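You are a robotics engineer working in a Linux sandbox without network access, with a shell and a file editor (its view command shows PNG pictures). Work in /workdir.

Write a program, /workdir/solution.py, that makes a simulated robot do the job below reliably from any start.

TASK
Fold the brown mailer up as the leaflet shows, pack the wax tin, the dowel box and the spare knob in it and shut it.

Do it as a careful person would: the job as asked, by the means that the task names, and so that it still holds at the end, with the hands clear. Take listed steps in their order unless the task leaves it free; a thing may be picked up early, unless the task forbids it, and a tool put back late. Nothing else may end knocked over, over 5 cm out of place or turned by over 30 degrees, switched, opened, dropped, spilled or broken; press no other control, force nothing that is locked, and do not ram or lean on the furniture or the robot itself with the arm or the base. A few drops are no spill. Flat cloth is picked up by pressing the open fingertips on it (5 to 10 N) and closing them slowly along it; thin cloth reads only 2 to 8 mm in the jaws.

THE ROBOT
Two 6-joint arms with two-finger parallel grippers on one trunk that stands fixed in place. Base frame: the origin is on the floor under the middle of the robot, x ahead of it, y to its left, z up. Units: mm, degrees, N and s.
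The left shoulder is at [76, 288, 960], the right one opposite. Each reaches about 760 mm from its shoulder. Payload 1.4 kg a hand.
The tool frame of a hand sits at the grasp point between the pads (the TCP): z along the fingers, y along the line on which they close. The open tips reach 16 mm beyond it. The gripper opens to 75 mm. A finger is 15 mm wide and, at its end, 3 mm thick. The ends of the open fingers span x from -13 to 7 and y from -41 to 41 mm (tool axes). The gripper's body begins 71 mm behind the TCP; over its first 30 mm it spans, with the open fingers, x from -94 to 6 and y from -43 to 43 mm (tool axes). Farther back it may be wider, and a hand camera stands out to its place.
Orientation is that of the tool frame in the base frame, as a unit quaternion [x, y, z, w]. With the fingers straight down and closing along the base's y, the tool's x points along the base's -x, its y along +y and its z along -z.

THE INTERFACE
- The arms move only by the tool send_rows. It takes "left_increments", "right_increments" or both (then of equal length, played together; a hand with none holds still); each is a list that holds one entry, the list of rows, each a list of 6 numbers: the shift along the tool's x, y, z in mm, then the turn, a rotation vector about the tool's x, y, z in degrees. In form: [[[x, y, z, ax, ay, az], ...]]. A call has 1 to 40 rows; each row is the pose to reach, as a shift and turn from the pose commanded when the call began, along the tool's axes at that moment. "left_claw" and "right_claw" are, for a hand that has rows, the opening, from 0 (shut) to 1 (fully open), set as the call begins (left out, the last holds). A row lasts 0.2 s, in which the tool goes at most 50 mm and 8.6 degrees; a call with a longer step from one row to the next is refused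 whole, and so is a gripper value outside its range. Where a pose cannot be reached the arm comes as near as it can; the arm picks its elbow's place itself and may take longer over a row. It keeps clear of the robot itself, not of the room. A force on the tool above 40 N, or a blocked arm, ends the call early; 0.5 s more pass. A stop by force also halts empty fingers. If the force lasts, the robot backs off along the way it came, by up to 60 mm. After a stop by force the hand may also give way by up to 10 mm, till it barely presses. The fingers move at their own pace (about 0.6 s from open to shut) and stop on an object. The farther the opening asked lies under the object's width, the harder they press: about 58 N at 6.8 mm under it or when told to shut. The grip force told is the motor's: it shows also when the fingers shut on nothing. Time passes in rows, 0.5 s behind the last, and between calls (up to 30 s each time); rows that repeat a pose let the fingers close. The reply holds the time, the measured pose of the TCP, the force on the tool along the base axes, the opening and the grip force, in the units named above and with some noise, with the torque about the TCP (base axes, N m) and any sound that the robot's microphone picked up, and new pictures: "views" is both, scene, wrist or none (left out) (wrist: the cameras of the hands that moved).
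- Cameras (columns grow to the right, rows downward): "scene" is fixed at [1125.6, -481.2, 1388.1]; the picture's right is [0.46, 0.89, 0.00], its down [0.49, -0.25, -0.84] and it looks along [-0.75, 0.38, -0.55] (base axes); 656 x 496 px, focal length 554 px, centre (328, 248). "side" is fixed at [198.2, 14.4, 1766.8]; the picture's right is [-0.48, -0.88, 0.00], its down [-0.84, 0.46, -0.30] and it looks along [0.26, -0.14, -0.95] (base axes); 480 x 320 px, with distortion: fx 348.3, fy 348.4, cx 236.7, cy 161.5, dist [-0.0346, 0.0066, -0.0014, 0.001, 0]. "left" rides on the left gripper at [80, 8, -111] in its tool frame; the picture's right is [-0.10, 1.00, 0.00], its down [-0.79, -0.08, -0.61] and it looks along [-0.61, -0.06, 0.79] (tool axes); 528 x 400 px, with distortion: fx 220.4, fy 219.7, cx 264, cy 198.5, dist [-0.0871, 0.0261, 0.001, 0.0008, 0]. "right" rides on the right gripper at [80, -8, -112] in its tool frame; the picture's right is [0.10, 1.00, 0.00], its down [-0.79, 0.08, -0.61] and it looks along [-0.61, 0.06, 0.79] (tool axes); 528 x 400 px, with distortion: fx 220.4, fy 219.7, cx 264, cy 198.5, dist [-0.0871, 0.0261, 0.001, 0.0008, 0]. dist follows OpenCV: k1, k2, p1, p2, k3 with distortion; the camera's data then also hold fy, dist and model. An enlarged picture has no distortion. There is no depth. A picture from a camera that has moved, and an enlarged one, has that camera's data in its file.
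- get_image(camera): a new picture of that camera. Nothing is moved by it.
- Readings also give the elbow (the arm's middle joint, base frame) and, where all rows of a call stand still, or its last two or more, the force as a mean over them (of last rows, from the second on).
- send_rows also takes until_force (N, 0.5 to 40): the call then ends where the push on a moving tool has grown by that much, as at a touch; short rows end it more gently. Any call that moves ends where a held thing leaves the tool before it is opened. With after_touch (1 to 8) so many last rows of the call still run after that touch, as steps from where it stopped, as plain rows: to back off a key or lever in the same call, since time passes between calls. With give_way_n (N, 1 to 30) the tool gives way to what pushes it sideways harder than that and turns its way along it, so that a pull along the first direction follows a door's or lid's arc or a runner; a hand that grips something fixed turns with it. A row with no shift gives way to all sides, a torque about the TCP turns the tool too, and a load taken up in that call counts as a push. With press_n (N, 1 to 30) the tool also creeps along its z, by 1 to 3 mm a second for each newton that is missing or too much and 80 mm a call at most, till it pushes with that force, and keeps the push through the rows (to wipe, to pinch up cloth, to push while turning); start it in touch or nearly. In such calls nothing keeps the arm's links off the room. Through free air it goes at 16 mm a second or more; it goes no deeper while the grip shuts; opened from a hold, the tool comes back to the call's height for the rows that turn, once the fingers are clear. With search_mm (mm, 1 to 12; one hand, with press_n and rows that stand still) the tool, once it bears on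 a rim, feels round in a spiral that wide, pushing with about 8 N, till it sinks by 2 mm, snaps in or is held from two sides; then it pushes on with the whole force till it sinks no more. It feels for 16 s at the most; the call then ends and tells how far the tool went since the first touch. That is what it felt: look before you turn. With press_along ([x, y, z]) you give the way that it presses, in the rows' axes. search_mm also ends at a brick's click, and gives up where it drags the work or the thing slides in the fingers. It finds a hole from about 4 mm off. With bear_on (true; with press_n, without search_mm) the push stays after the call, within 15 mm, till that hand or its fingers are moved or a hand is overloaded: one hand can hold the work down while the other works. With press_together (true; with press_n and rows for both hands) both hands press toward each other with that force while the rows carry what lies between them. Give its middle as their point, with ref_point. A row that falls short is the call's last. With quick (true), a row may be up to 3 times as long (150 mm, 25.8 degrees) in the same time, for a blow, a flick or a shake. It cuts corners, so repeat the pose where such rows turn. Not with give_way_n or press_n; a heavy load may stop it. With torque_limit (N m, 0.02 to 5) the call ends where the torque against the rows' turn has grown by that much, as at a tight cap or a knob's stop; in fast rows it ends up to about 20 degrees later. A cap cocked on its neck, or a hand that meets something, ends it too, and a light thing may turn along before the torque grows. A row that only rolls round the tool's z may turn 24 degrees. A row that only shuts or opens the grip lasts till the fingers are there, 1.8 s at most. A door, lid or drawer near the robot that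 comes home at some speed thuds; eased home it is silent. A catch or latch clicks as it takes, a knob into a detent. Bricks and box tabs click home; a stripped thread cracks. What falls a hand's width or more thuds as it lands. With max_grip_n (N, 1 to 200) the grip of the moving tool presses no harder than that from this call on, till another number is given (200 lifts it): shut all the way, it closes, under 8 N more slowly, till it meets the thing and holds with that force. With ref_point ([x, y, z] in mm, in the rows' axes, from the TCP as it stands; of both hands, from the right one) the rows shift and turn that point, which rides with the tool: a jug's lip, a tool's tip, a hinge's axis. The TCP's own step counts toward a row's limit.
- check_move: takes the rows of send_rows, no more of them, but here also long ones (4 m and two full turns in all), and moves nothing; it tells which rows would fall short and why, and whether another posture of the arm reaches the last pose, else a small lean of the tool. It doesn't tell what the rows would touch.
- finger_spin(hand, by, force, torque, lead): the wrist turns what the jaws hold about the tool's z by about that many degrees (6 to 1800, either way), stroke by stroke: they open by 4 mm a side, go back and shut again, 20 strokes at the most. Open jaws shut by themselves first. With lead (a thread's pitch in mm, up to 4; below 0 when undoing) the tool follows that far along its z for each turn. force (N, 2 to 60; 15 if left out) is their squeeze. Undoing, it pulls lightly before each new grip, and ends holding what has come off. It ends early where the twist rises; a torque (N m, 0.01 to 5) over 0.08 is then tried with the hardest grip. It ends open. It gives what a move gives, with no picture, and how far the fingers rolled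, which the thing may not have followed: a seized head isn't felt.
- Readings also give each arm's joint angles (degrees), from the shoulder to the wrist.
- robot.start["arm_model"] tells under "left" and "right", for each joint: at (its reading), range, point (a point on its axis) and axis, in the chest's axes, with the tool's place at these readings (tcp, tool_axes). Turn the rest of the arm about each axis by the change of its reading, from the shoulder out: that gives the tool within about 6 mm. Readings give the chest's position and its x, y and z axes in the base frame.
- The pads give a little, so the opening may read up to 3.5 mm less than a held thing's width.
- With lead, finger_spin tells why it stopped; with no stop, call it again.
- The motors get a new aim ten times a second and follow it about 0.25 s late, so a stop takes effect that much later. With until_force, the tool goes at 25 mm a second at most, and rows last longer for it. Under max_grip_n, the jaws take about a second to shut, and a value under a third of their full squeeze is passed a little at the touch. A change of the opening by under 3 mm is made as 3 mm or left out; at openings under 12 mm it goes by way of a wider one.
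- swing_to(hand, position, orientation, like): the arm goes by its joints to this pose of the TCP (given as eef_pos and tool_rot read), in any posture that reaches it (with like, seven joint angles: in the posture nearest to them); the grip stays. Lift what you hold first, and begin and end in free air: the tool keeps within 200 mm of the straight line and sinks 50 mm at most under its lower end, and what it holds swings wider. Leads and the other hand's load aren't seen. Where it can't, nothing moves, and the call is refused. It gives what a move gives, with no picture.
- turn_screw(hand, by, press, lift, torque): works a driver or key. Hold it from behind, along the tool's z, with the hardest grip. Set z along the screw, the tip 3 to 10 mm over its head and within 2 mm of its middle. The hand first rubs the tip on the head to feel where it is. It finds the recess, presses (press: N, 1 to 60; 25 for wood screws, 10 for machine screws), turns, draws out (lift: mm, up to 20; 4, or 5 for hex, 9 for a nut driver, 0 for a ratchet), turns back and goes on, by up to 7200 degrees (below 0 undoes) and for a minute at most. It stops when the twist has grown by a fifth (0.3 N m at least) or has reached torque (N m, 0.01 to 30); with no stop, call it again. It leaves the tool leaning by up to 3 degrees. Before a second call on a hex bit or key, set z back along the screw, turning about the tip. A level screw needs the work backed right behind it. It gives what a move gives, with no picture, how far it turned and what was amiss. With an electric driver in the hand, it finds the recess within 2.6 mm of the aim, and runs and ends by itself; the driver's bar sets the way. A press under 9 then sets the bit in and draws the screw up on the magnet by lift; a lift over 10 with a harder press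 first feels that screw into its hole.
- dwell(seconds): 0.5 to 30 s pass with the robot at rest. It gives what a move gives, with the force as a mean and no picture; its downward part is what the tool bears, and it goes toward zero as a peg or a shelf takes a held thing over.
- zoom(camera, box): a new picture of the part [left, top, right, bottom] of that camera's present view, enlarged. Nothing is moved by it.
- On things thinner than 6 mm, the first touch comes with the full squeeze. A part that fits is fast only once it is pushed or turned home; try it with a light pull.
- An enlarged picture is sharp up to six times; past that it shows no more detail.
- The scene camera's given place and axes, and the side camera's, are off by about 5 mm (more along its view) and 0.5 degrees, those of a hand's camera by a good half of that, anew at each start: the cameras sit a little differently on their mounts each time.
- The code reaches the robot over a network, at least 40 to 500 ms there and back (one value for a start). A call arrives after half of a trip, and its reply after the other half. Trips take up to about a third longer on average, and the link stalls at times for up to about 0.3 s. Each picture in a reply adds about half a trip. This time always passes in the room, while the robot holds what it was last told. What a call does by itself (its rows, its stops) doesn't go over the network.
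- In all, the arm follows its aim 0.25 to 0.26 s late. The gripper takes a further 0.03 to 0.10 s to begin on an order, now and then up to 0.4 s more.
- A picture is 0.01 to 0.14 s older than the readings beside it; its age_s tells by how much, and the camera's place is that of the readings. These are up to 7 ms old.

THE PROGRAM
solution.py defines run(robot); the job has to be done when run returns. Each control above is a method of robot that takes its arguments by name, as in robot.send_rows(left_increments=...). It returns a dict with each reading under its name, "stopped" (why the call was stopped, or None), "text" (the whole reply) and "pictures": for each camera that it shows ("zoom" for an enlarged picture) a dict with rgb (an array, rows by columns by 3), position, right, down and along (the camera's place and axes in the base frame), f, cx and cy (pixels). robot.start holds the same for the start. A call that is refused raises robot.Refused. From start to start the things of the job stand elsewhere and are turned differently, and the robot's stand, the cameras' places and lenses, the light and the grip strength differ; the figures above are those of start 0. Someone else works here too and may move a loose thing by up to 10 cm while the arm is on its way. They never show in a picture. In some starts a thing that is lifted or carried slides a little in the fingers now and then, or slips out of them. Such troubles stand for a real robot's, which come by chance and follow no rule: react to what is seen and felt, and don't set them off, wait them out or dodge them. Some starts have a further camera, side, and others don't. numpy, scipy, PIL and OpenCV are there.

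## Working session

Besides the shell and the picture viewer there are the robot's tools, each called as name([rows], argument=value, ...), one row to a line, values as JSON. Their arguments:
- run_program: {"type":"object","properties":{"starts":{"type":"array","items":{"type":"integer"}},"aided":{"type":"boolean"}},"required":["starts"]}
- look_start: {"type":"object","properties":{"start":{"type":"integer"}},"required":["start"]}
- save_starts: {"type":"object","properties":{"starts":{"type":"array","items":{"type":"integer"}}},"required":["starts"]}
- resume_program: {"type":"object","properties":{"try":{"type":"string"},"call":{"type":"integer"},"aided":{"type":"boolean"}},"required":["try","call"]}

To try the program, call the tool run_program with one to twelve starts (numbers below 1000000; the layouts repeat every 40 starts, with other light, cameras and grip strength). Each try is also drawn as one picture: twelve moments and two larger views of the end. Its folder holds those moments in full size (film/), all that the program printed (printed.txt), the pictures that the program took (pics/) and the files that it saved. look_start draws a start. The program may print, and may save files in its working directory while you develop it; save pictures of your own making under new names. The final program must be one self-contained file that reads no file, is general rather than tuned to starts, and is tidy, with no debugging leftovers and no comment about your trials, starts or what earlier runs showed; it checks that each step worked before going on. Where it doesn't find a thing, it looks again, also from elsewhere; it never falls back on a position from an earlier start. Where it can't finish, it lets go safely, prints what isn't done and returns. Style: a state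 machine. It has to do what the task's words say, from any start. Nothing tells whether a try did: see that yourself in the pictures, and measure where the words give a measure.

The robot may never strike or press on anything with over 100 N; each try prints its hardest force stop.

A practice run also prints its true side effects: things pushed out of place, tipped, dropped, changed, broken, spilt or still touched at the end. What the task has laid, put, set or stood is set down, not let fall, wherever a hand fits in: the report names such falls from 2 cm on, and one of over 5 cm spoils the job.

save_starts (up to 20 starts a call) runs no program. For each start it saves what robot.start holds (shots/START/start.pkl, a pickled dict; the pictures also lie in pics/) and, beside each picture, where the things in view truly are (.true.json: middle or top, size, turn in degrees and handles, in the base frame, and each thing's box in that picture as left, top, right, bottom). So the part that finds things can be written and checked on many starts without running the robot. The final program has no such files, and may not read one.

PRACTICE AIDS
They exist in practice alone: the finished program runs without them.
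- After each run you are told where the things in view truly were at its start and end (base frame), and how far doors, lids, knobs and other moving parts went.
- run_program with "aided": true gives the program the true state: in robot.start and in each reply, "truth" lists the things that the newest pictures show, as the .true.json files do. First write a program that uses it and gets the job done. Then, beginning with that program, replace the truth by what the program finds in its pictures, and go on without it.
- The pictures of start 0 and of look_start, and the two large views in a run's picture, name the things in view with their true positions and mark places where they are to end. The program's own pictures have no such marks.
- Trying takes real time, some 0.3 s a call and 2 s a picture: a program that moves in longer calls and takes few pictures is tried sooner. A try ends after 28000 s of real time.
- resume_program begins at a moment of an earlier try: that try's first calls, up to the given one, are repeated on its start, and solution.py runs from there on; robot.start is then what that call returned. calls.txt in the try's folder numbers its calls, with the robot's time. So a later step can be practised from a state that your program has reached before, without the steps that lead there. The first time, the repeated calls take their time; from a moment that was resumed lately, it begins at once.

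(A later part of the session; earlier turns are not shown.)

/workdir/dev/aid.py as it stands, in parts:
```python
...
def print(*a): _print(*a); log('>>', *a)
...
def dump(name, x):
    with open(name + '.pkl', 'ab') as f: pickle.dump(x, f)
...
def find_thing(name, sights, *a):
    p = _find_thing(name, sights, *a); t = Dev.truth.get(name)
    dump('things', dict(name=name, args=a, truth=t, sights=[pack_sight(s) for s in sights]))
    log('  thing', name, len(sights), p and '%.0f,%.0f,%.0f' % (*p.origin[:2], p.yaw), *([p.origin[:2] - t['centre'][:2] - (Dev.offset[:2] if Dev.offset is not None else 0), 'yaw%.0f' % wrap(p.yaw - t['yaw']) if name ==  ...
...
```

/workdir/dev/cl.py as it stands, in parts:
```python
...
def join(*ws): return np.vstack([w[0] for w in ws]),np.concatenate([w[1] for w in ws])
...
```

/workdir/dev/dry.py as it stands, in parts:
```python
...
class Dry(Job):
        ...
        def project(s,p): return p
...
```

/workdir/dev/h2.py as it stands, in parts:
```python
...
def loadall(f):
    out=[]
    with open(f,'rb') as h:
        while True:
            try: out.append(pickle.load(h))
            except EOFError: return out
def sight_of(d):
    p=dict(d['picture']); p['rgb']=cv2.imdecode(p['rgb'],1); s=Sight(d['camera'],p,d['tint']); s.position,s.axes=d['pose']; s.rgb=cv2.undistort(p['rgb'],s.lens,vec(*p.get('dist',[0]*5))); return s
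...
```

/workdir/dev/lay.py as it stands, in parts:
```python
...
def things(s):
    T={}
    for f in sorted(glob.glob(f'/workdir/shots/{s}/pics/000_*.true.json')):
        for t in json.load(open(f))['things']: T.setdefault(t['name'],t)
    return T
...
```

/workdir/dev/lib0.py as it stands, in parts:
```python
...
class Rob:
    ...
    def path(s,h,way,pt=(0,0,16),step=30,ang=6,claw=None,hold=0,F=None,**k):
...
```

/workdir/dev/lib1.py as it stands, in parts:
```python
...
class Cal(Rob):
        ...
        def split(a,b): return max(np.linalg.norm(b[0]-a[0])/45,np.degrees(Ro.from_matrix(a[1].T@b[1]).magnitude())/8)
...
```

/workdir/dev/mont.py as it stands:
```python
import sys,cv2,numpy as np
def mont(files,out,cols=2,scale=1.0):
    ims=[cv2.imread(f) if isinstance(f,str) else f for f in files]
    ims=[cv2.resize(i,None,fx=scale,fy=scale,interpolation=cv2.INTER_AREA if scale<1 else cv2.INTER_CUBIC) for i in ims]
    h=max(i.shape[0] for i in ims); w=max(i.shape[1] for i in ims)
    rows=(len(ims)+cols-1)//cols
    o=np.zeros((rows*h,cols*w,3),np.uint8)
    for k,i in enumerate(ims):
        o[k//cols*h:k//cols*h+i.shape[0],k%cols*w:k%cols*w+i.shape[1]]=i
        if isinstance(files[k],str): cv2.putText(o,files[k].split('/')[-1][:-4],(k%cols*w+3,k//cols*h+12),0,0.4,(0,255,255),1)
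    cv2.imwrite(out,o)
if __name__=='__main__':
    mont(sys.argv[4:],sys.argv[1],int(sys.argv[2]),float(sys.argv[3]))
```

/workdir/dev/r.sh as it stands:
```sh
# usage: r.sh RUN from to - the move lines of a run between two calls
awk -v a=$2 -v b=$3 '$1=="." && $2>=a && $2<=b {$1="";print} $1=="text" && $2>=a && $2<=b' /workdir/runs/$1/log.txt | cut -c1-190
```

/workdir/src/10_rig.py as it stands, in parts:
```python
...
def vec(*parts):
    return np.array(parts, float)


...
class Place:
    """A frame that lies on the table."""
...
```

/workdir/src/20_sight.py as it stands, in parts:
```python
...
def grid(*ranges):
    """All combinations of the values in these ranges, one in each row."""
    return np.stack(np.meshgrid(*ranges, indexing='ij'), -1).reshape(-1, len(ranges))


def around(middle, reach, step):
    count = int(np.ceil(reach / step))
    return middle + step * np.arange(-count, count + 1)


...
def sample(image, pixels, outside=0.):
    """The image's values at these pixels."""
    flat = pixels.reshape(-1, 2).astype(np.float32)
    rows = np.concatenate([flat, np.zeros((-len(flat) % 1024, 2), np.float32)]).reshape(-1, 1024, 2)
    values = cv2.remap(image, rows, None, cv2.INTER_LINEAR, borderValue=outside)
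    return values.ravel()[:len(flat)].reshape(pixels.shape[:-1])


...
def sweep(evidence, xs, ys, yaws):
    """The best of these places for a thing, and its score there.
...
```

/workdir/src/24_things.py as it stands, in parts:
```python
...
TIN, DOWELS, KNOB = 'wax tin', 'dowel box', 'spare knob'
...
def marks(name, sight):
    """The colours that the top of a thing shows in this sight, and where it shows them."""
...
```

```bash
cd /workdir; for s in 41 47 48 50 51; do echo "## $s"; grep -v '^  \.' runs/073_start$s/log.txt | cut -c1-160 | grep -v '^STATE'; done
```

```text
## 41
cal edge 224.0 Counter({'right': 20, 'left': 20, 'scene': 2, 'side': 2}) miss [1.7 2.5 3.6]
  thing spare knob 4 288,-212,0 [ 0.2 -1.5] 
  thing wax tin 4 321,396,0 [2.  0.5] 
  thing dowel box 4 386,-274,228 [ 2.  -0.5] yaw-0
  thing spare knob 1 288,-210,0 [-0.5  1.5] 
  thing wax tin 1 324,396,0 [4.5 0.5] 
  thing dowel box 1 384,-277,230 [-0.5 -3. ] yaw1
LOOK 1 n124 t218 q0.91 357,20,-73.5 offset[-0.2 -0.5  0.5] d[0. 0. 0.] (1s)
LOOK 2 n136 t247 q0.83 359,29,-16.5 d[ 1.4 -1.   0. ] (0s)
LOOK 3 n148 t273 q0.86 406,73,31.6 d[ 1.  -0.4 -0.8] (0s)
LOOK 4 n160 t298 q0.86 437,128,82.1 d[ 2.   0.4 -0.4] (1s)
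LOOK 5 n172 t321 q0.83 415,119,99.1 d[ 1.3 -0.5 -0.4] tf=0-6 (0s)
LOOK 6 n187 t348 q0.81 413,117,99.1 d[ 2.   0.  -0.3] fw~5 tf=0-5 (2s)
LOOK 7 n203 t376 q0.66 404,115,99.2 d[ 1.3  0.3 -0.3] fw~14 tf~-3 (2s)
LOOK 8 n220 t407 q0.66 391,112,98.4 d[ 1.9  0.9 -0. ] fw~21 lfe~-3 (1s)
   text 224 stopped in row 7 (left hand): the force on the tool passed its limit at 40 N (the readings are from after the stop); the commanded pose is now the m
>> In "raise_front": a move was stopped (stopped in row 7 (left hand): the force on the tool passed its limit at 40 N (the readings are from after the stop); th
LOOK 9 n236 t434 q0.66 382,110,98.8 d[ 1.2  0.7 -0.7] fw~21 low~-3 (3s)
LOOK 10 n250 t463 q0.70 351,101,98.8 d[ 0.8 -0.2 -0.7] fw=30-4 (1s)
LOOK 11 n264 t492 q0.73 344,98,99.2 d[ 1.9 -0.5 -0.3] fw=68-1 (2s)
LOOK 12 n297 t575 q0.68 381,168,-104.4 d[ 2.9 -1.4 -0.9] fw=42-3 bw=72+1 tf=0+2 riw~3 low=1-2 (5s)
LOOK 13 n310 t601 q0.70 400,2,-90.3 d[ 2.5 -0.2 -0.8] fw~40 riw=0+3 (1s)
LOOK 14 n325 t633 q0.67 401,3,-90.7 d[ 0.8  0.4 -0.1] fw=88-1 (2s)
LOOK 15 n347 t685 q0.68 401,4,-90.5 d[1.  0.1 0.1] fw~87 lfe=90-1 lbe~91 (5s)
LOOK 16 n369 t741 q0.68 402,4,-90.0 d[ 1.4 -0.9 -0.5] fw~88 rfe=92-0 rbe=90-0 (3s)
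   text 389  heard: click, click
LOOK 17 n399 t797 q0.63 406,8,-91.2 d[ 1.   0.4 -0.7] fw~88 bw~88 row=90+0 rwt=90-5 riw=91+10 low~7 (5s)
   text 413  heard: click, click
LOOK 18 n423 t840 q0.64 407,3,-91.8 d[ 2.1 -0.5 -0.3] fw~88 bw~89 low=90-0 lwt=90-3 liw~95 (4s)
  thing spare knob 1 430,-430,0 [ 1.2 -0.5] 
LOOK 19 n434 t862 q0.66 406,3,-91.8 d[ 1.6 -0.9 -0.3] liw=90+0 (0s)
LOOK 20 n443 t873 q0.65 407,3,-91.8 d[ 2.1 -0.7 -0.3] lwt=90-4 (1s)
  thing spare knob 4 382,6,0 [ 2.  -0.2] 
  thing wax tin 1 428,444,0 [2.5 0.8] 
LOOK 21 n454 t891 q0.64 406,3,-91.7 d[ 1.2 -0.4 -0.2] (0s)
LOOK 22 n463 t901 q0.66 407,3,-91.9 d[ 2.2 -0.9 -0.4] lwt=90-4 (0s)
  thing wax tin 4 421,39,0 [ 2.4 -0.6] 
  thing dowel box 1 548,-476,208 [-2.3 -2.5] yaw-0
LOOK 23 n474 t920 q0.71 407,3,-91.9 d[ 1.7 -0.7 -0.3] lwt=90-4 (0s)
LOOK 24 n483 t931 q0.65 407,3,-91.9 d[ 2.2 -0.9 -0.4] lwt=90-5 (0s)
  thing dowel box 4 405,-40,178 [ 2.3 -1.8] yaw-0
LOOK 25 n500 t965 q0.66 406,3,-91.6 d[ 1.7 -0.5 -0. ] rlw=101+1 lwt=90-5 liw~94 (2s)
LOOK 26 n517 t1000 q0.66 407,3,-91.7 d[ 1.3 -1.1 -0.2] llw=102+0 lwt=90-6 (6s)
LOOK 27 n539 t1045 q0.71 409,3,-91.3 d[ 1.  -1.2 -0.7] lid=-4+1 tf=63+1 lwt=89-6 (5s)
   text 547 stopped in row 4 (right hand): the held thing left the tool; the commanded pose is now the measured one
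LOOK 28 n560 t1087 q0.76 391,1,-99.4 d[ 3.5 -1.2 -0.8] fw~92 lid=91-2 tf~86 rwt=89-4 lwt=89-8 (10s)
>> The mailer is folded, packed and shut.
END n560 t1087 real1709
## 47
cal edge 170.0 Counter({'right': 20, 'left': 20, 'scene': 2, 'side': 2}) miss [1.9 2.8 3.5]
  thing spare knob 4 246,-176,0 [-3.5 -3.5] 
  thing wax tin 4 463,321,0 [-3.8 -1.2] 
  thing dowel box 4 353,-354,282 [-2.2 -3. ] yaw-0
  thing spare knob 1 246,-171,0 [-2.5  0.8] 
  thing wax tin 1 462,320,0 [-4.5 -2. ] 
  thing dowel box 1 353,-352,282 [-2.2 -0.5] yaw-0
LOOK 1 n124 t218 q0.89 389,84,-159.8 offset[-4.  -2.1  0.2] d[0. 0. 0.] (1s)
LOOK 2 n136 t246 q0.81 240,129,178.0 d[ 0.9 -0.  -0.3] rlw~-4 (1s)
LOOK 3 n148 t268 q0.74 303,124,145.5 d[ 1.6 -0.3  0.3] (1s)
LOOK 4 n160 t291 q0.78 375,96,119.9 d[ 0.3  0.  -0.4] rlw=0-3 (1s)
LOOK 5 n172 t314 q0.80 396,101,104.5 d[ 0.5 -0.6  0.3] tf~-3 (0s)
LOOK 6 n186 t341 q0.81 397,101,104.5 d[ 0.6 -0.   0.3] fw~1 (1s)
LOOK 7 n201 t368 q0.80 398,101,104.5 d[1.  0.1 0.3] fw~2 (1s)
LOOK 8 n218 t399 q0.68 390,98,104.7 d[ 1.7 -0.4 -0.5] fw~15 (1s)
LOOK 9 n232 t428 q0.70 373,91,104.1 d[ 1.7 -0.5 -0.1] fw~21 (3s)
LOOK 10 n246 t457 q0.72 359,86,104.2 d[ 0.8  0.1 -0.1] fw=66-1 (2s)
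LOOK 11 n279 t540 q0.72 381,166,-104.6 d[ 2.  -1.   0.2] fw=42-3 bw=71+1 tf=0+0 (5s)
LOOK 12 n292 t565 q0.73 401,2,-92.5 d[3.  1.2 0.2] fw~39 (1s)
LOOK 13 n307 t598 q0.74 399,2,-92.7 d[0.1 0.3 0.1] fw=88-0 rfe=-5+0 lfe=-5+0 (2s)
LOOK 14 n329 t650 q0.73 400,4,-92.5 d[-0.1  0.5  0.3] fw~88 lfe=91-1 lbe~92 (4s)
LOOK 15 n351 t705 q0.72 401,3,-92.2 d[-0.2  0.3 -0.4] fw~89 rfe=91-1 rbe=92-0 (4s)
   text 371  heard: click, click
LOOK 16 n381 t762 q0.64 406,7,-92.2 d[ 0.7  0.7 -0.4] fw~87 bw~89 row=90-0 rwt=90-3 riw=91+0 low~5 lwt~4 (5s)
   text 395  heard: click, click
LOOK 17 n405 t806 q0.68 405,1,-92.7 d[ 0.2 -0.2  0.1] fw~89 bw~89 low~89 lwt=88-3 liw~79 (5s)
  thing spare knob 1 452,-458,0 [2.7 2.6] 
LOOK 18 n416 t830 q0.72 405,0,-92.8 d[ 0.4 -0.4 -0. ] liw=92-1 (0s)
LOOK 19 n425 t841 q0.68 405,1,-92.7 d[ 0.3 -0.4  0. ] (0s)
  thing spare knob 4 381,4,0 [1.  0.7] 
  thing wax tin 1 428,445,0 [-1.5  1.1] 
LOOK 20 n436 t859 q0.71 405,1,-92.7 d[ 0.4 -0.1  0.1] (0s)
LOOK 21 n445 t869 q0.69 405,1,-92.7 d[ 0.4 -0.3  0. ] (0s)
  thing wax tin 4 424,35,0 [ 2.4 -0.7] 
  thing dowel box 1 None [425.0, -456.0, 750.0]
>> In "pack": the dowel box is not where it was.
LOOK 22 n458 t888 q0.71 405,1,-92.7 d[ 0.4 -0.1  0. ] (0s)
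  thing dowel box 4 423,-458,280 [ 1.7 -0.2] yaw1
  thing dowel box 1 421,-457,278 [-0.   1.3] yaw-0
LOOK 23 n475 t919 q0.79 405,2,-92.8 d[ 0.3  0.6 -0. ] (0s)
LOOK 24 n484 t931 q0.69 406,0,-92.8 d[ 0.6 -0.7  0. ] lwt=88-5 (0s)
  thing dowel box 4 404,-43,-4 [ 1.  -0.5] yaw-2
LOOK 25 n501 t964 q0.72 407,2,-92.4 d[ 1.3 -0.4 -0.6] rlw=100-1 lwt=88-5 (3s)
LOOK 26 n518 t1000 q0.71 407,-0,-92.7 d[ 0.3 -0.3  0. ] llw=102-1 lwt=88-6 (6s)
LOOK 27 n540 t1044 q0.73 409,-0,-92.3 d[ 0.5 -0.4 -0.5] lid=-3+0 tf=64-0 lwt=88-7 (4s)
   text 548 stopped in row 4 (right hand): the held thing left the tool; the commanded pose is now the measured one
LOOK 28 n561 t1087 q0.74 391,-1,-100.3 d[ 2.   0.2 -0.5] lid=91-3 tf~86 lwt=88-8 (8s)
>> The mailer is folded, packed and shut.
END n561 t1087 real1681
## 48
cal edge 268.0 Counter({'right': 20, 'left': 20, 'scene': 2, 'side': 2}) miss [1.8 2.4 3.7]
  thing spare knob 4 382,-147,0 [-3.2  1.2] 
  thing wax tin 4 405,416,0 [-3.  -0.2] 
  thing dowel box 4 471,-263,315 [-3.   0.8] yaw0
  thing spare knob 1 381,-146,0 [-4.2  1.8] 
  thing wax tin 1 404,418,0 [-4.5  1.5] 
  thing dowel box 1 472,-266,316 [-1.5 -2.5] yaw2
LOOK 1 n124 t201 q0.88 466,68,-133.4 offset[-4.4  0.5 -0.4] d[0. 0. 0.] (1s)
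LOOK 2 n136 t233 q0.85 428,114,167.1 d[ 1.3 -0.4  0.5] (1s)
LOOK 3 n148 t257 q0.82 424,101,100.6 d[ 1.8 -1.2  0. ] (0s)
LOOK 4 n164 t284 q0.52 419,101,100.5 d[ 3.   0.1 -0.1] fw~20 lid=-0-4 (1s)
LOOK 5 n178 t309 q0.63 377,91,101.6 d[ 1.8  0.5 -0. ] fw~16 lid~-4 (1s)
LOOK 6 n192 t335 q-0.32 363,84,101.8 d[15.1  2.8  0.2] fw=30+29 (1s)
LOOK 7 n198 t339 q0.72 349,81,101.9 d[ 1.4 -0.1  0.3] fw=30-6 (2s)
LOOK 8 n212 t374 q0.75 342,76,102.3 d[ 0.8 -1.1  0.7] fw=66-2 (2s)
LOOK 9 n245 t451 q0.71 381,168,-104.7 d[ 2.8 -0.4  0.6] fw=42-3 bw=71+1 lid=0-0 (5s)
LOOK 10 n258 t475 q0.72 400,2,-90.7 d[ 2.9 -0.8  0.7] fw~39 (2s)
LOOK 11 n273 t505 q0.71 398,2,-90.9 d[ 0.3 -0.6  0.5] fw=88+0 rfe=-5+1 lfe=-5+0 (1s)
LOOK 12 n295 t553 q0.68 397,2,-90.7 d[ 0.3 -1.1  0.7] lfe=91-8 lbe~92 (4s)
LOOK 13 n317 t603 q0.68 398,2,-90.3 d[ 0.8 -0.5  0.1] fw~89 rfe=93-0 rbe=89-0 lfe=91-7 (4s)
   text 337  heard: click, click
LOOK 14 n347 t654 q0.58 401,5,-91.7 d[ 0.3 -0.7  0.7] fw~87 bw~89 rfe=90+4 row=90+1 rwt=89-2 riw=92-113 lbe~88 low~5 (4s)
   text 361  heard: click, click
LOOK 15 n371 t693 q0.66 403,-1,-92.2 d[ 1.1 -1.5  0.2] fw~88 bw~89 lfe=90-5 low=90-0 lwt=90-5 liw~101 (6s)
  thing spare knob 1 440,-428,0 [3.9 2. ] 
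LOOK 16 n382 t715 q0.66 404,-1,-92.2 d[ 2.1 -1.2  0.2] lfe=90-6 lwt=90-4 liw=90+1 (0s)
LOOK 17 n391 t724 q0.66 403,-1,-92.1 d[ 1.1 -1.6  0.2] lfe=90-5 lwt=90-5 (0s)
  thing spare knob 4 377,1,0 [-0.1 -2.8] 
  thing wax tin 1 418,458,0 [ 0.4 -0. ] 
LOOK 18 n402 t740 q0.61 403,-1,-92.2 d[ 1.6 -1.5  0.2] lfe=90-6 lwt=90-5 (0s)
LOOK 19 n411 t748 q0.69 403,-1,-92.1 d[ 1.1 -1.7  0.3] lfe=90-5 lwt=90-7 liw~94 (1s)
  thing wax tin 4 417,33,0 [ 1.4 -1.2] 
  thing dowel box 1 556,-492,285 [ 1.7 -2.3] yaw1
LOOK 20 n422 t768 q0.62 404,-0,-92.2 d[ 2.2 -0.7  0.2] row=90+5 lfe~84 lwt=90-7 (0s)
LOOK 21 n431 t778 q0.70 403,-1,-92.2 d[ 1.  -1.6  0.2] lfe=90-6 lwt=90-8 (0s)
  thing dowel box 4 398,-43,-2 [ 0.7 -0.8] yaw0
LOOK 22 n448 t809 q0.71 398,2,-91.8 d[ 1.  -0.6  0.6] rlw=103+2 lfe=90-5 lwt=90-9 (3s)
LOOK 23 n465 t842 q0.71 400,-0,-92.1 d[ 1.1 -1.6  0.3] lfe=90-5 llw=103-1 lwt=90-10 liw~97 (3s)
LOOK 24 n487 t882 q0.73 401,0,-92.2 d[ 1.  -1.2  0.2] lid=-4+1 tf=65-1 lfe=90-4 lwt=89-10 (4s)
LOOK 25 n505 t918 q0.72 382,-4,-99.3 d[ 2.3 -1.3  0.1] lid=91-5 tf~125 lfe=90-6 lwt=89-11 (4s)
>> The mailer is folded, packed and shut.
END n505 t918 real1431
## 50
cal edge 170.0 Counter({'right': 20, 'left': 20, 'scene': 2, 'side': 2}) miss [1.6 2.8 3.1]
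  thing spare knob 4 357,-422,0 [-8.8 -2.5] 
  thing wax tin 4 350,231,0 [-5.5 -0.8] 
  thing dowel box 4 354,-322,250 [-7.5 -2.2] yaw0
  thing wax tin 1 354,230,0 [-2.2 -1.5] 
  thing dowel box 1 353,-324,252 [-8.2 -3.8] yaw2
LOOK 1 n114 t201 q0.89 401,-153,-10.9 offset[-6.9 -2.5 -0.9] d[0. 0. 0.] (1s)
LOOK 2 n126 t228 q0.89 383,9,34.7 d[ 0.3 -0.2  0.6] (1s)
LOOK 3 n138 t253 q0.80 396,124,79.8 d[ 1.3 -0.4  0.7] (1s)
LOOK 4 n150 t275 q0.84 402,117,98.4 d[1.1 0.3 0.2] tf=0-7 (0s)
LOOK 5 n164 t299 q0.77 399,117,98.4 d[1.2 1.  0.3] fw~8 tf~-7 (1s)
   text 171 stopped in row 2 (left hand): the force on the tool passed its limit at 40 N (the readings are from after the stop); the commanded pose is now the m
>> In "pry": a move was stopped (stopped in row 2 (left hand): the force on the tool passed its limit at 40 N (the readings are from after the stop); the comman
LOOK 6 n183 t328 q0.70 395,115,98.5 d[0.6 0.6 0.4] fw~15 (1s)
LOOK 7 n200 t357 q0.69 375,112,98.2 d[1.3 0.8 1.1] fw~22 lfe~-4 (2s)
   text 204 stopped in row 7 (left hand): the force on the tool passed its limit at 40 N (the readings are from after the stop); the commanded pose is now the m
>> In "raise_front": a move was stopped (stopped in row 7 (left hand): the force on the tool passed its limit at 40 N (the readings are from after the stop); th
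LOOK 8 n216 t382 q0.73 367,110,98.3 d[1.5 0.6 0.2] fw~22 (2s)
LOOK 9 n230 t410 q0.74 337,103,98.2 d[2.  0.6 0.1] fw=28-4 low~-3 (1s)
LOOK 10 n244 t438 q0.74 336,101,98.7 d[2.1 0.8 0.6] fw=67-1 (2s)
LOOK 11 n277 t519 q0.68 378,167,-105.1 d[3.3 0.4 0.8] fw=42-3 bw=71-0 tf=0-1 low=1-1 (5s)
LOOK 12 n290 t543 q0.69 402,-1,-90.4 d[ 2.3 -0.3  0.5] fw~40 low~-2 (2s)
LOOK 13 n305 t575 q0.68 403,-1,-91.1 d[ 0.2 -0.4  0.7] fw=86+4 lfe=-1-1 (2s)
LOOK 14 n327 t625 q0.67 404,-0,-91.3 d[ 0.3 -1.   0.6] bw~74 lfe=93-0 lbe~91 (5s)
LOOK 15 n349 t679 q0.65 405,-2,-91.1 d[ 0.4 -0.2  0.7] rfe=91-0 rbe=90+0 (4s)
LOOK 16 n381 t737 q0.64 405,-1,-92.1 d[ 0.8 -0.6  0.8] fw~87 bw~84 row=90+7 rwt=82+3 riw=97-3 lfe=89+1 lbe~87 low~7 (5s)
   text 398  heard: click, click
LOOK 17 n408 t785 q0.62 406,1,-92.2 d[1.1 0.5 0.7] fw~87 bw~90 rwt=88-3 riw=92-53 (5s)
   text 422  heard: click, click
LOOK 18 n432 t827 q0.65 408,-5,-92.7 d[ 0.9 -0.9  0.2] fw~88 bw~89 low~89 lwt=90-4 liw~100 (5s)
  thing spare knob 1 356,-420,0 [-3.4  1. ] 
LOOK 19 n443 t848 q0.66 409,-6,-92.6 d[ 1.5 -1.9  0.2] liw=90+1 (0s)
LOOK 20 n452 t859 q0.66 408,-5,-92.7 d[ 1.3 -0.4  0.2] lwt=90-4 (0s)
  thing spare knob 4 388,-1,0 [2.9 1.4] 
  thing wax tin 1 428,448,0 [5.1 3.7] 
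LOOK 21 n463 t875 q0.66 408,-5,-92.6 d[ 0.5 -0.3  0.3] (1s)
LOOK 22 n472 t885 q0.67 408,-5,-92.7 d[ 1.1 -0.9  0.2] rwt=87-5 (0s)
  thing wax tin 4 424,29,0 [ 2.5 -0.3] 
  thing dowel box 1 489,-446,238 [-3.9 -3.3] yaw-0
LOOK 23 n483 t903 q0.70 408,-5,-92.8 d[ 1.1 -0.2  0.1] rwt=87-6 (0s)
LOOK 24 n492 t913 q0.66 408,-5,-92.7 d[ 1.3 -0.9  0.2] rwt=87-6 (0s)
  thing dowel box 4 406,-48,176 [ 2.  -0.7] yaw-2
LOOK 25 n509 t945 q0.67 409,-5,-92.3 d[ 1.5 -0.6  0.6] rlw=103+0 rwt=87-6 riw=92+6 lwt=90-4 (3s)
LOOK 26 n526 t980 q0.68 408,-6,-92.4 d[ 1.3 -0.4  0.4] rwt=87-7 riw=92+8 llw=102+0 lwt=90-5 (6s)
LOOK 27 n548 t1023 q0.68 409,-6,-92.0 d[0.6 0.7 0.9] lid=-4+0 tf=63+1 rwt=87-7 riw=92+8 (4s)
LOOK 28 n566 t1061 q0.70 388,-9,-100.2 d[ 2.6 -0.2  0.7] lid=91-2 tf~86 rwt=87-7 riw=92+8 lwt=89-4 liw~94 (6s)
>> The mailer is folded, packed and shut.
END n566 t1061 real1693
## 51
cal edge 176.0 Counter({'right': 20, 'left': 20, 'scene': 2, 'side': 2}) miss [1.7 2.4 3.2]
  thing spare knob 4 392,-226,0 [4.5 1.2] 
  thing wax tin 4 340,273,0 [2.8 0.2] 
  thing dowel box 4 582,-330,284 [ 5.  -0.5] yaw-0
  thing spare knob 1 396,-224,0 [8.  2.8] 
  thing wax tin 1 340,275,0 [2.8 1.8] 
  thing dowel box 1 581,-330,282 [4.2 0.2] yaw-2
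LOOK 1 n124 t236 q0.88 359,105,-177.6 offset[3.1 0.6 0.4] d[0. 0. 0.] (2s)
LOOK 2 n136 t264 q0.85 333,116,132.8 d[ 0.1 -0.2 -0.6] (1s)
   text 141 stopped in row 7 (right hand): the force on the tool passed its limit at 40 N (the readings are from after the stop); the commanded pose is now the 
>> In "align": a move was stopped (stopped in row 7 (right hand): the force on the tool passed its limit at 40 N (the readings are from after the stop); the com
LOOK 3 n155 t296 q0.82 341,118,131.3 d[ 0.9 -0.3 -0.1] (0s)
LOOK 4 n167 t320 q0.84 387,115,120.0 d[ 1.1 -0.3 -0.4] (1s)
LOOK 5 n179 t346 q0.84 404,107,103.1 d[ 0.8 -1.3 -0.3] (0s)
LOOK 6 n194 t375 q0.81 403,106,103.0 d[ 1.1 -0.5 -0.4] fw~4 (2s)
LOOK 7 n210 t406 q0.72 392,102,102.8 d[ 1.2 -0.7 -0.6] fw~11 (1s)
LOOK 8 n227 t439 q0.66 375,97,101.1 d[ 0.4 -0.8 -0.3] fw~18 (1s)
LOOK 9 n241 t469 q0.66 348,86,101.0 d[ 1.8 -1.3 -0.4] fw=31-3 (1s)
LOOK 10 n255 t500 q0.75 348,83,100.7 d[ 0.9 -1.2  0.3] fw=68-2 (2s)
LOOK 11 n288 t589 q0.69 382,166,-104.7 d[ 2.6 -2.  -0.1] fw=42-3 bw=71+1 (5s)
LOOK 12 n301 t616 q0.74 400,6,-90.5 d[ 2.4 -0.7  0.1] fw~40 (1s)
LOOK 13 n316 t651 q0.72 399,6,-91.0 d[ 0.2 -1.  -0.4] fw=86-0 (2s)
LOOK 14 n338 t707 q0.69 401,8,-91.1 d[ 0.2 -1.3 -0.5] fw~86 lfe=93-2 lbe=91+0 (5s)
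LOOK 15 n360 t766 q0.69 402,8,-90.9 d[ 1.2 -1.  -0.3] fw~87 rfe=92-1 rbe=89-1 (6s)
   text 380  heard: click, click
LOOK 16 n390 t828 q0.62 403,11,-91.5 d[ 0.6 -1.1  0.1] fw~87 bw~89 row=90+0 rwt=89-5 riw=91-43 low~5 (4s)
   text 404  heard: click, click
LOOK 17 n414 t874 q0.67 405,5,-92.2 d[ 1.  -0.8 -0.6] fw~89 bw~88 lfe=90+3 low=90-0 lwt=90-4 liw~95 (3s)
  thing spare knob 1 429,-429,0 [5.9 2.1] 
LOOK 18 n425 t898 q0.65 405,5,-92.2 d[ 0.9 -1.1 -0.6] liw=90+1 (0s)
LOOK 19 n434 t911 q0.67 405,5,-92.2 d[ 0.9 -1.  -0.6] (0s)
  thing spare knob 4 382,7,0 [ 1.2 -0.2] 
  thing wax tin 1 428,450,0 [-1.9  3.1] 
LOOK 20 n445 t931 q0.72 406,5,-92.2 d[ 1.8 -0.3 -0.6] (0s)
LOOK 21 n454 t942 q0.68 405,5,-92.2 d[ 0.9 -1.  -0.6] (0s)
  thing wax tin 4 422,39,0 [ 2.8 -0.3] 
  thing dowel box 1 None [545.0, -492.0, 750.0]
>> In "pack": the dowel box is not where it was.
LOOK 22 n467 t966 q0.67 405,5,-92.2 d[ 0.9 -1.  -0.6] lbe~94 (0s)
  thing dowel box 4 550,-491,286 [2.4 0.1] yaw0
  thing dowel box 1 551,-487,285 [3.1 4.4] yaw-1
LOOK 23 n484 t1000 q0.72 405,5,-92.3 d[ 0.8 -0.7 -0.6] rwt=89-5 (0s)
LOOK 24 n493 t1012 q0.69 405,4,-92.3 d[ 0.9 -1.6 -0.7] rwt=89-4 lfe~93 (0s)
  thing dowel box 4 405,-38,-2 [ 1.4 -0.8] yaw-1
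LOOK 25 n510 t1048 q0.68 403,6,-92.0 d[ 1.3 -1.6 -0.4] rlw=101-0 rwt=89-5 riw=91+4 lwt=90-4 (3s)
LOOK 26 n527 t1088 q0.69 403,7,-92.0 d[ 0.8 -0.9 -0.4] rwt=89-6 riw=91+5 llw=103-0 lwt=90-5 (4s)
LOOK 27 n549 t1137 q0.71 403,7,-91.8 d[ 0.4 -0.7 -0.2] lid=-5+0 tf=64+1 rwt=88-6 riw=91+6 (5s)
LOOK 28 n567 t1179 q0.74 381,6,-99.7 d[ 2.  -1.1 -0.1] bw~91 lid=91-3 tf~87 rwt=88-7 riw=91+6 lfe=90+4 (8s)
>> The mailer is folded, packed and shut.
END n567 t1179 real1812
```

```bash
cd /workdir; echo 44; sh dev/r.sh 073_start44 293 378; echo 50; sh dev/r.sh 073_start50 349 402; echo 41;  sh dev/r.sh 073_start41 369 393
```

```text
44
 295 hold_back_.go r w40 e[-1 0 0] F[0 0 0]
 296 hold_back_.grip r w1 e[-2 -1 0] F[0 1 1]
 297 hold_back_.go r w1 e[1 0 0] F[1 1 2]
 299 hold_side.go l w44 e[1 0 0] F[-1 0 -1]
 300 hold_side.grip l w1 e[-1 1 -2] F[-1 0 0]
 301 hold_side.go l w1 e[-5 1 -5] F[-1 2 2]
 302 sides.let_go r w40 e[ 0 -1 -1] F[1 0 1]
 303 sides.let_go r w40 e[ 0 0 -2] F[1 1 0]
 305 raise_side.go l w1 e[-5 1 -5] F[ 2 -1 5]
 306 raise_side.go r w0 e[-1 -1 0] F[ 1 -1 -1]
 307 raise_side.move r w0 e[-1 -2 -2] F[ 2 0 -1] l w1 e[-6 2 -5] F[0 1 3]
 308 raise_side.go r w0 e[-1 -2 -2] F[ 2 0 -2]
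 309 raise_side.go r w30 e[-2 -3 -2] F[ 1 0 -2]
 310 raise_side.go r w30 e[ 1 -1 1] F[-2 -2 3]
 311 latch_side.go r w30 e[6 6 4] F[0 0 2]
 312 latch_side.go r w6 e[6 2 3] F[1 2 7]
 313 latch_side.go r w6 e[3 0 4] F[-2 0 22]
 314 latch_side.go r w6 e[3 0 2] F[ 2 1 10]
 315 latch_side.go r w6 e[2 0 1] F[ 3 1 11]
 316 latch_side.let_go r w25 e[3 1 1] F[1 0 0]
 317 latch_side.let_go r w25 e[ 0 0 -1] F[ 1 0 -1]
 318 sides.let_go l w40 e[ 0 -1 -1] F[0 1 1]
 319 sides.let_go l w40 e[ 0 0 -2] F[1 0 0]
 327 hold_back_.go l w40 e[ 0 1 -1] F[-2 1 0]
 328 hold_back_.grip l w1 e[ 0 1 -1] F[0 0 1]
 329 hold_back_.go l w1 e[ 2 -2 2] F[-1 0 9]
 330 sides.let_go l w40 e[ 1 1 -1] F[0 1 0]
 331 sides.let_go l w40 e[ 0 0 -2] F[ 2 -1 -1]
 333 hold_side.go l w44 e[ 0 0 -1] F[0 1 0]
 334 hold_side.grip l w1 e[ 0 0 -1] F[-1 0 1]
 335 hold_side.go l w1 e[-2 -1 -3] F[0 0 5]
 337 raise_side.go r w46 e[ 0 -1 -2] F[ 0 0 -1]
 338 raise_side.go r w46 e[-1 -2 -2] F[-1 0 -2]
 339 raise_side.go r w30 e[-2 -1 -3] F[-1 -1 0]
 340 latch_side.go r w30 e[1 2 2] F[ 0 -1 1]
 341 latch_side.go r w6 e[1 0 1] F[-1 1 2]
 342 latch_side.go r w6 e[-2 0 2] F[-2 0 19]
 343 latch_side.go r w6 e[-3 -1 -1] F[ 1 2 11]
 344 latch_side.go r w6 e[-3 0 -1] F[ 2 1 11]
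 345 latch_side.let_go r w25 e[ 0 -1 -1] F[ 0 -1 1]
 346 latch_side.let_go r w25 e[-1 0 -1] F[ 0 0 -1]
 347 sides.let_go l w40 e[ 0 0 -2] F[0 0 0]
 348 sides.let_go l w40 e[-1 -1 -2] F[-1 0 -2]
 356 hold_side.go r w44 e[ 0 -1 1] F[0 0 1]
 357 hold_side.grip r w6 e[ 0 -1 0] F[1 0 3]
 358 hold_side.go r w6 e[-1 -1 -1] F[-1 0 7]
 360 raise_side.go r w6 e[-2 -2 -1] F[1 2 5]
 361 raise_side.go l w0 e[ 0 0 -2] F[ 0 0 -1]
 362 raise_side.move l w0 e[ 1 1 -2] F[ 0 1 -1] r w6 e[-1 0 -1] F[0 0 4]
 363 raise_side.go l w0 e[ 0 3 -2] F[0 1 0]
 364 raise_side.go l w30 e[ 0 2 -3] F[ 0 0 -1]
 365 raise_side.go l w30 e[2 1 0] F[-1 1 3]
 366 latch_side.go l w30 e[ 4 -5 3] F[0 0 2]
 367 latch_side.go l w6 e[ 5 -4 3] F[-1 0 5]
   text 368  heard: click, click
 368 latch_side.go l w6 e[ 2 -3 2] F[ 0 0 18]
 369 latch_side.let_go l w25 e[-1 -1 -1] F[0 0 1]
 370 latch_side.let_go l w25 e[ 0 0 -2] F[ 0 0 -1]
 371 sides.let_go r w40 e[ 1 -1 0] F[0 0 1]
 372 sides.let_go r w40 e[ 0 -1 -3] F[0 0 0]
50
 351 hold_back_.go r w40 e[1 1 1] F[-1 -1 0]
 352 hold_back_.grip r w1 e[1 1 1] F[-1 0 2]
 353 hold_back_.go r w1 e[1 1 0] F[0 0 1]
 355 hold_side.go l w44 e[0 0 0] F[0 0 0]
 356 hold_side.grip l w1 e[-1 0 -1] F[-1 1 0]
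 357 hold_side.go l w1 e[-3 -1 -2] F[2 0 7]
 358 sides.let_go r w40 e[ 1 -1 -1] F[0 0 0]
 359 sides.let_go r w40 e[ 1 1 -2] F[ 1 0 -1]
 361 raise_side.go l w1 e[-3 2 -3] F[ 2 -1 5]
 362 raise_side.go r w0 e[-2 1 0] F[ 0 -1 0]
 363 raise_side.move r w0 e[ 0 0 -2] F[ 1 -1 -1] l w1 e[-5 0 -3] F[1 0 5]
 364 raise_side.go r w0 e[ 0 -3 -2] F[ 2 -1 -1]
 365 raise_side.go r w30 e[-1 -2 -2] F[ 1 0 -1]
 366 raise_side.go r w30 e[ 5 -2 3] F[ 0 -1 2]
 367 latch_side.go r w30 e[5 5 3] F[0 0 2]
 368 latch_side.go r w6 e[5 2 3] F[0 1 7]
 369 latch_side.go r w6 e[2 1 2] F[ 1 0 15]
 370 latch_side.go r w7 e[-1 1 -1] F[3 1 7]
 371 latch_side.go r w7 e[-2 1 0] F[ 2 1 15]
 372 latch_side.let_go r w25 e[0 0 0] F[ 0 -1 0]
 373 latch_side.let_go r w25 e[-2 0 -2] F[0 1 0]
 374 sides.let_go l w40 e[-1 0 0] F[0 0 1]
 375 sides.let_go l w40 e[-1 -2 -2] F[ 1 -1 0]
 383 hold_back_.go l w40 e[-1 1 -2] F[-1 1 0]
 384 hold_back_.grip l w1 e[ 0 -1 -1] F[-1 0 0]
 385 hold_back_.go l w1 e[ 2 -3 2] F[-2 0 7]
 386 sides.let_go l w40 e[ 2 -4 3] F[0 1 0]
 387 sides.let_go l w40 e[ 2 1 -1] F[0 0 0]
 389 hold_side.go l w44 e[ 1 -1 2] F[ 0 -1 0]
 390 hold_side.grip l w1 e[ 0 -1 1] F[0 0 1]
 391 hold_side.go l w1 e[-1 -1 1] F[ 1 -2 4]
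 393 raise_side.go r w46 e[ 0 1 -1] F[ 1 -1 -1]
 394 raise_side.go r w46 e[ 0 -1 -1] F[ 1 0 -1]
 395 raise_side.go r w30 e[ 1 0 -1] F[ 0 1 -1]
 396 latch_side.go r w30 e[0 1 0] F[-1 -1 0]
 397 latch_side.go r w6 e[2 0 0] F[0 1 7]
   text 398  heard: click, click
 398 latch_side.go r w6 e[-2 0 0] F[-1 0 14]
 399 latch_side.let_go r w25 e[-1 -2 -2] F[-1 0 0]
 400 latch_side.let_go r w25 e[-1 -1 -3] F[ 1 0 -1]
 401 sides.let_go l w40 e[1 0 0] F[-1 0 0]
 402 sides.let_go l w40 e[ 0 0 -1] F[ 2 0 -2]
41
 371 hold_back_.go r w40 e[-1 0 0] F[-1 -1 0]
 372 hold_back_.grip r w1 e[ 0 -1 -1] F[-1 0 2]
 373 hold_back_.go r w1 e[1 0 0] F[-1 0 2]
 375 hold_side.go l w44 e[0 0 1] F[0 0 1]
 376 hold_side.grip l w1 e[-1 1 0] F[0 0 1]
 377 hold_side.go l w1 e[-2 1 -1] F[0 0 2]
 378 sides.let_go r w40 e[ 0 0 -1] F[1 0 0]
 379 sides.let_go r w40 e[ 0 0 -2] F[ 0 0 -1]
 381 raise_side.go l w1 e[-2 3 -2] F[ 2 -2 4]
 382 raise_side.go r w0 e[ 0 0 -1] F[ 1 -2 0]
 383 raise_side.move r w0 e[-1 -1 -2] F[ 3 0 -3] l w1 e[-2 2 -1] F[-2 1 5]
 384 raise_side.go r w0 e[ 0 -2 -1] F[ 0 0 -1]
 385 raise_side.go r w30 e[-1 -2 -2] F[-1 -2 -2]
 386 raise_side.go r w30 e[2 0 2] F[-1 -2 1]
 387 latch_side.go r w30 e[4 4 3] F[ 0 -1 1]
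 388 latch_side.go r w6 e[6 2 3] F[2 2 4]
   text 389  heard: click, click
 389 latch_side.go r w6 e[3 0 3] F[-1 0 17]
 390 latch_side.let_go r w25 e[0 0 0] F[ 1 -1 0]
 391 latch_side.let_go r w25 e[-1 0 -1] F[ 0 0 -1]
 392 sides.let_go l w40 e[ 0 0 -1] F[-1 0 0]
 393 sides.let_go l w40 e[ 0 1 -1] F[ 0 0 -1]
```

```bash
cd /workdir/dev; cat > t1.py <<'E'
from h2 import *
ims=[]
for run,sel in (('073_start53',None),('073_start47',None),('073_start51',None)):
    T=loadall(f'/workdir/runs/{run}/things.pkl')
    for k,d in enumerate(T):
        if len(d['sights'])==1:
            s=sight_of(d['sights'][0]); p=find_thing(d['name'],[s],*d['args'])
            if p is None or (run.endswith('53') and k in (3,7)):
                print(run,k,d['name'],d['args'],d['truth'])
                cv2.imwrite(f'/tmp/t_{len(ims)}.png',s.rgb[...,::-1]); ims.append(f'/tmp/t_{len(ims)}.png')
os.system('python mont.py /tmp/m.png 2 1 '+' '.join(ims))
L=loadall('/workdir/runs/073_start44/looks.pkl')
for k in (11,12,13):
    T=L[k]['truth']; print([(n,T[n]['now']) for n in T if 'now' in T[n] and n.startswith(('right o','right w','right i','front','back','right f','right b'))])
L=loadall('/workdir/runs/073_start50/looks.pkl')
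for k in (15,16):
    T=L[k]['truth']; print([(n,T[n]['now']) for n in T if 'now' in T[n] and n.startswith(('right o','right w','right i','front','back','right f','right b'))])
print(T['right inner wall']); print(T['brown mailer']); print(list(T))
E
python t1.py
```

```text
073_start53 3 spare knob (array([ 386.2, -256.2,  740. ]),) {'name': 'spare knob', 'centre': [385.0, -255.0, 751.0], 'size': [34.0, 34.0, 22.0], 'yaw': 3.0, 'tilt': 0, 'foot_top_z': [740.0, 762.0], 'n': 91}
073_start47 10 dowel box (array([ 330., -445.,  740.]),) {'name': 'dowel box', 'centre': [425.0, -456.0, 750.0], 'size': [60.0, 38.0, 20.0], 'yaw': -81.0, 'tilt': 0, 'foot_top_z': [740.0, 760.0], 'n': 448}
073_start51 10 dowel box (array([ 550., -490.,  740.]),) {'name': 'dowel box', 'centre': [545.0, -492.0, 750.0], 'size': [60.0, 38.0, 20.0], 'yaw': -74.0, 'tilt': 0, 'foot_top_z': [740.0, 760.0], 'n': 457}
[('right back ear', 87.7), ('back wall', 84.3), ('right outer wall', 51.0), ('right wall top', 40.3), ('right inner wall', 63.6), ('right front ear', 89.5), ('front wall', 87.3)]
[('right back ear', 89.5), ('back wall', 84.6), ('right outer wall', 89.6), ('right wall top', 75.6), ('right inner wall', 103.4), ('right front ear', 89.5), ('front wall', 87.3)]
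[('right back ear', 87.7), ('back wall', 84.7), ('right outer wall', 50.2), ('right wall top', 44.3), ('right inner wall', 63.9), ('right front ear', 88.4), ('front wall', 87.0)]
[('back wall', 85.2), ('front wall', 87.4), ('right outer wall', 89.5), ('right back ear', 89.4), ('right wall top', 82.1), ('right inner wall', 97.1), ('right front ear', 89.5)]
[('back wall', 90.1), ('front wall', 85.8), ('right outer wall', 89.5), ('right back ear', 89.5), ('right wall top', 87.7), ('right inner wall', 91.5), ('right front ear', 89.5)]
{'name': 'brown mailer right inner wall', 'centre': [409.0, -88.0, 769.0], 'handles': [[409.0, -87.0, 750.0]], 'moves': 'turns', 'axis': [-1.0, 0.04, 0.0], 'pivot': [409.0, -88.0, 795.0], 'now': 91.5, 'shut_open': [90.0, 0.0], 'n': 408}
{'name': 'brown mailer', 'centre': [412.0, 3.0, 741.0], 'size': [191.0, 112.0, 2.0], 'yaw': -92.0, 'tilt': 0, 'foot_top_z': [740.0, 742.0], 'n': 408}
['brown mailer', 'wax tin', 'inside', 'dowel box', 'spare knob', 'left back ear', 'left lid wing', 'left wall top', 'left inner wall', 'left outer wall', 'back wall', 'lid', 'left front ear', 'tuck flap', 'front wall', 'right lid wing', 'right outer wall', 'right back ear', 'right wall top', 'right inner wall', 'right front ear', 'mailer leaflet']
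```

View /tmp/m.png

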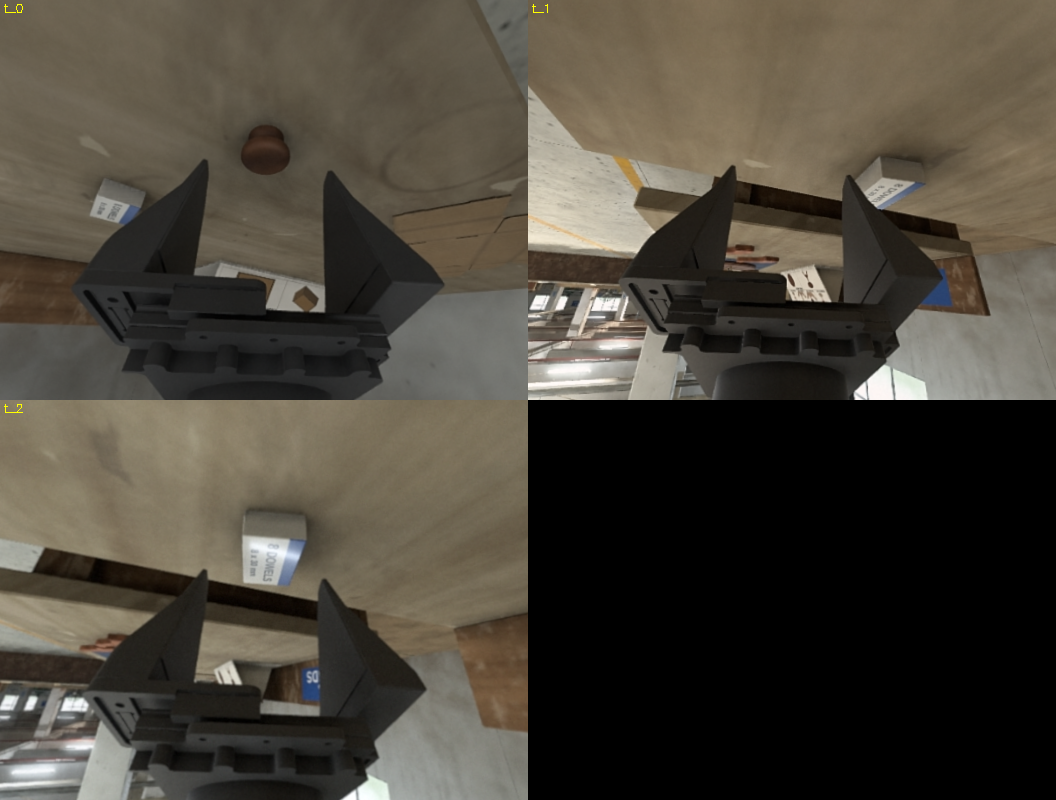

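```bash
cd /workdir/dev; cat > t1.py <<'E'
from h2 import *
ims=[]
T=loadall(f'/workdir/runs/073_start53/things.pkl')
for k,d in enumerate(T): print(k,d['name'],len(d['sights']),d['truth'] and (d['truth']['centre'],d['truth']['tilt'],d['truth']['yaw']))
for k in (6,8):
    d=T[k]
    for x in d['sights'][:1]:
        s=sight_of(x); u,v=s.project(vec(*d['truth']['centre'])).astype(int); im=s.rgb[max(0,v-60):v+60,max(0,u-70):u+70,::-1]
        cv2.imwrite(f'/tmp/t_{len(ims)}.png',cv2.resize(im,None,fx=3,fy=3,interpolation=cv2.INTER_CUBIC)); ims.append(f'/tmp/t_{len(ims)}.png')
os.system('python mont.py /tmp/m.png 2 1 '+' '.join(ims))
d=loadall(f'/workdir/runs/073_start51/things.pkl')[10]; s=sight_of(d['sights'][0]); t=d['truth']
ev=marks(DOWELS,s)
for e in ev: print(sweep([e],around(t['centre'][0],10,1),around(t['centre'][1],10,1),around(t['yaw'],4,2))[1])
p,sc=sweep(ev,around(550,130,5),around(-490,130,5),range(0,360,20)); print(p.origin,p.yaw,sc)
E
python t1.py
```

```text
0 spare knob 4 ([385.0, -255.0, 751.0], 0, 3.0)
1 wax tin 4 ([331.0, 456.0, 750.0], 0, -42.0)
2 dowel box 4 ([550.0, -334.0, 750.0], 0, -5.0)
3 spare knob 1 ([385.0, -255.0, 751.0], 0, 3.0)
4 spare knob 4 ([449.0, -461.0, 751.0], 180, 56.0)
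5 dowel box 1 ([550.0, -334.0, 750.0], 0, -5.0)
6 spare knob 1 ([449.0, -461.0, 751.0], 180, 56.0)
7 spare knob 4 ([448.0, -459.0, 751.0], 180, 56.0)
8 spare knob 1 ([448.0, -459.0, 751.0], 180, 56.0)
9 spare knob 4 ([450.0, -459.0, 751.0], 180, 55.0)
10 spare knob 1 ([450.0, -459.0, 751.0], 180, 55.0)
11 spare knob 4 ([450.0, -458.0, 751.0], 180, 56.0)
12 spare knob 1 ([450.0, -458.0, 751.0], 180, 56.0)
13 spare knob 4 ([450.0, -457.0, 751.0], 180, 56.0)
14 spare knob 1 ([450.0, -457.0, 751.0], 180, 56.0)
15 spare knob 4 ([450.0, -457.0, 751.0], 180, 56.0)
16 spare knob 1 ([450.0, -457.0, 751.0], 180, 56.0)
17 spare knob 4 ([450.0, -456.0, 751.0], 180, 56.0)
0.10527268090351884
0.3468958149227547
[ 550. -490.  740.] 280 0.3859858715141724
```

View /tmp/m.png

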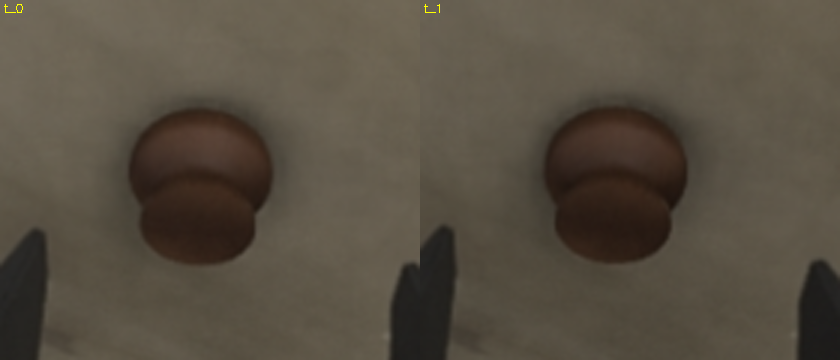

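```bash
cd /workdir/dev; cat > t2.py <<'E'
from h2 import *
import glob
D=[]
for f in sorted(glob.glob('/workdir/runs/*/things.pkl')):
    L=os.path.dirname(f)+'/looks.pkl'
    if not os.path.exists(L): continue
    off=loadall(L)[-1]['offset']
    if off is None: continue
    for d in loadall(f):
        if d['truth']: D.append(dict(d,off=off,run=f.split('/')[-2]))
print(len(D)); pickle.dump(D,open('/tmp/things_all.pkl','wb'))
for d in D:
    if d['name']==DOWELS and len(d['sights'])==1:
        s=sight_of(d['sights'][0]); t=d['truth']; p=Place(*(np.array(t['centre'][:2])+d['off'][:2]),t['yaw'])
        q=find_thing(DOWELS,[s],p.origin,15) or p
        def at(ys): 
            px=s.project(np.array([q.at(x,y,20) for x,y in grid(np.linspace(-25,25,9),ys)])); return '%.2f %.2f %.2f'%tuple(np.median(sample(im,px)) for im in (s.yellow,s.red,s.light))
        print(d['run'],'stripe',at((13,15)),'| label',at((-15,5)))
E
python t2.py; ls -la /tmp/things_all.pkl; df -h /workdir | tail -1
```

```text
169
057_start3 stripe -0.77 -0.78 -0.60 | label -0.13 -0.07 0.45
057_start3 stripe -0.04 -0.02 -0.22 | label -0.07 -0.04 0.16
057_start3 stripe -0.05 -0.02 -0.13 | label -0.07 -0.04 0.18
057_start3 stripe -0.05 -0.02 -0.17 | label -0.07 -0.04 0.16
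059_start3 stripe -0.77 -0.77 -0.70 | label -0.13 -0.07 0.36
060_start12 stripe -0.75 -0.65 -0.71 | label -0.14 -0.08 0.34
060_start22 stripe -0.62 -0.46 -0.38 | label -0.13 -0.08 0.42
060_start3 stripe -0.77 -0.77 -0.69 | label -0.12 -0.07 0.36
060_start6 stripe -0.60 -0.34 -0.56 | label -0.13 -0.08 0.34
068_start12 stripe -0.76 -0.64 -0.70 | label -0.13 -0.08 0.37
068_start12 stripe -0.43 -0.25 0.25 | label -0.18 -0.11 0.53
068_start22 stripe -0.70 -0.52 -0.63 | label -0.13 -0.07 0.37
068_start3 stripe -0.76 -0.76 -0.70 | label -0.12 -0.07 0.33
068_start3 stripe -0.77 -0.79 -0.71 | label -0.13 -0.07 0.37
068_start6 stripe -0.59 -0.32 -0.51 | label -0.13 -0.08 0.36
073_start41 stripe -0.78 -0.79 -0.68 | label -0.13 -0.07 0.37
073_start41 stripe -0.75 -0.67 -0.62 | label -0.13 -0.07 0.35
073_start44 stripe -0.74 -0.63 -0.64 | label -0.13 -0.07 0.33
073_start47 stripe -0.70 -0.52 -0.54 | label -0.14 -0.08 0.37
073_start47 stripe -0.38 -0.21 0.18 | label -0.16 -0.09 0.49
073_start47 stripe -0.39 -0.23 0.29 | label -0.17 -0.10 0.49
073_start48 stripe -0.79 -0.78 -0.79 | label -0.14 -0.08 0.39
073_start48 stripe -0.40 -0.23 0.29 | label -0.17 -0.10 0.56
073_start50 stripe -0.78 -0.78 -0.67 | label -0.13 -0.07 0.37
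073_start50 stripe -0.78 -0.78 -0.69 | label -0.13 -0.07 0.35
073_start51 stripe -0.70 -0.54 -0.59 | label -0.14 -0.08 0.36
073_start51 stripe -0.34 -0.17 0.28 | label -0.16 -0.08 0.43
073_start51 stripe -0.41 -0.21 0.18 | label -0.19 -0.10 0.57
073_start53 stripe -0.73 -0.59 -0.54 | label -0.13 -0.08 0.38
-rw-r--r-- 1 agent agent 126753982 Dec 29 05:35 /tmp/things_all.pkl
/dev/vda        252G  3.7G   78G   5% /
```

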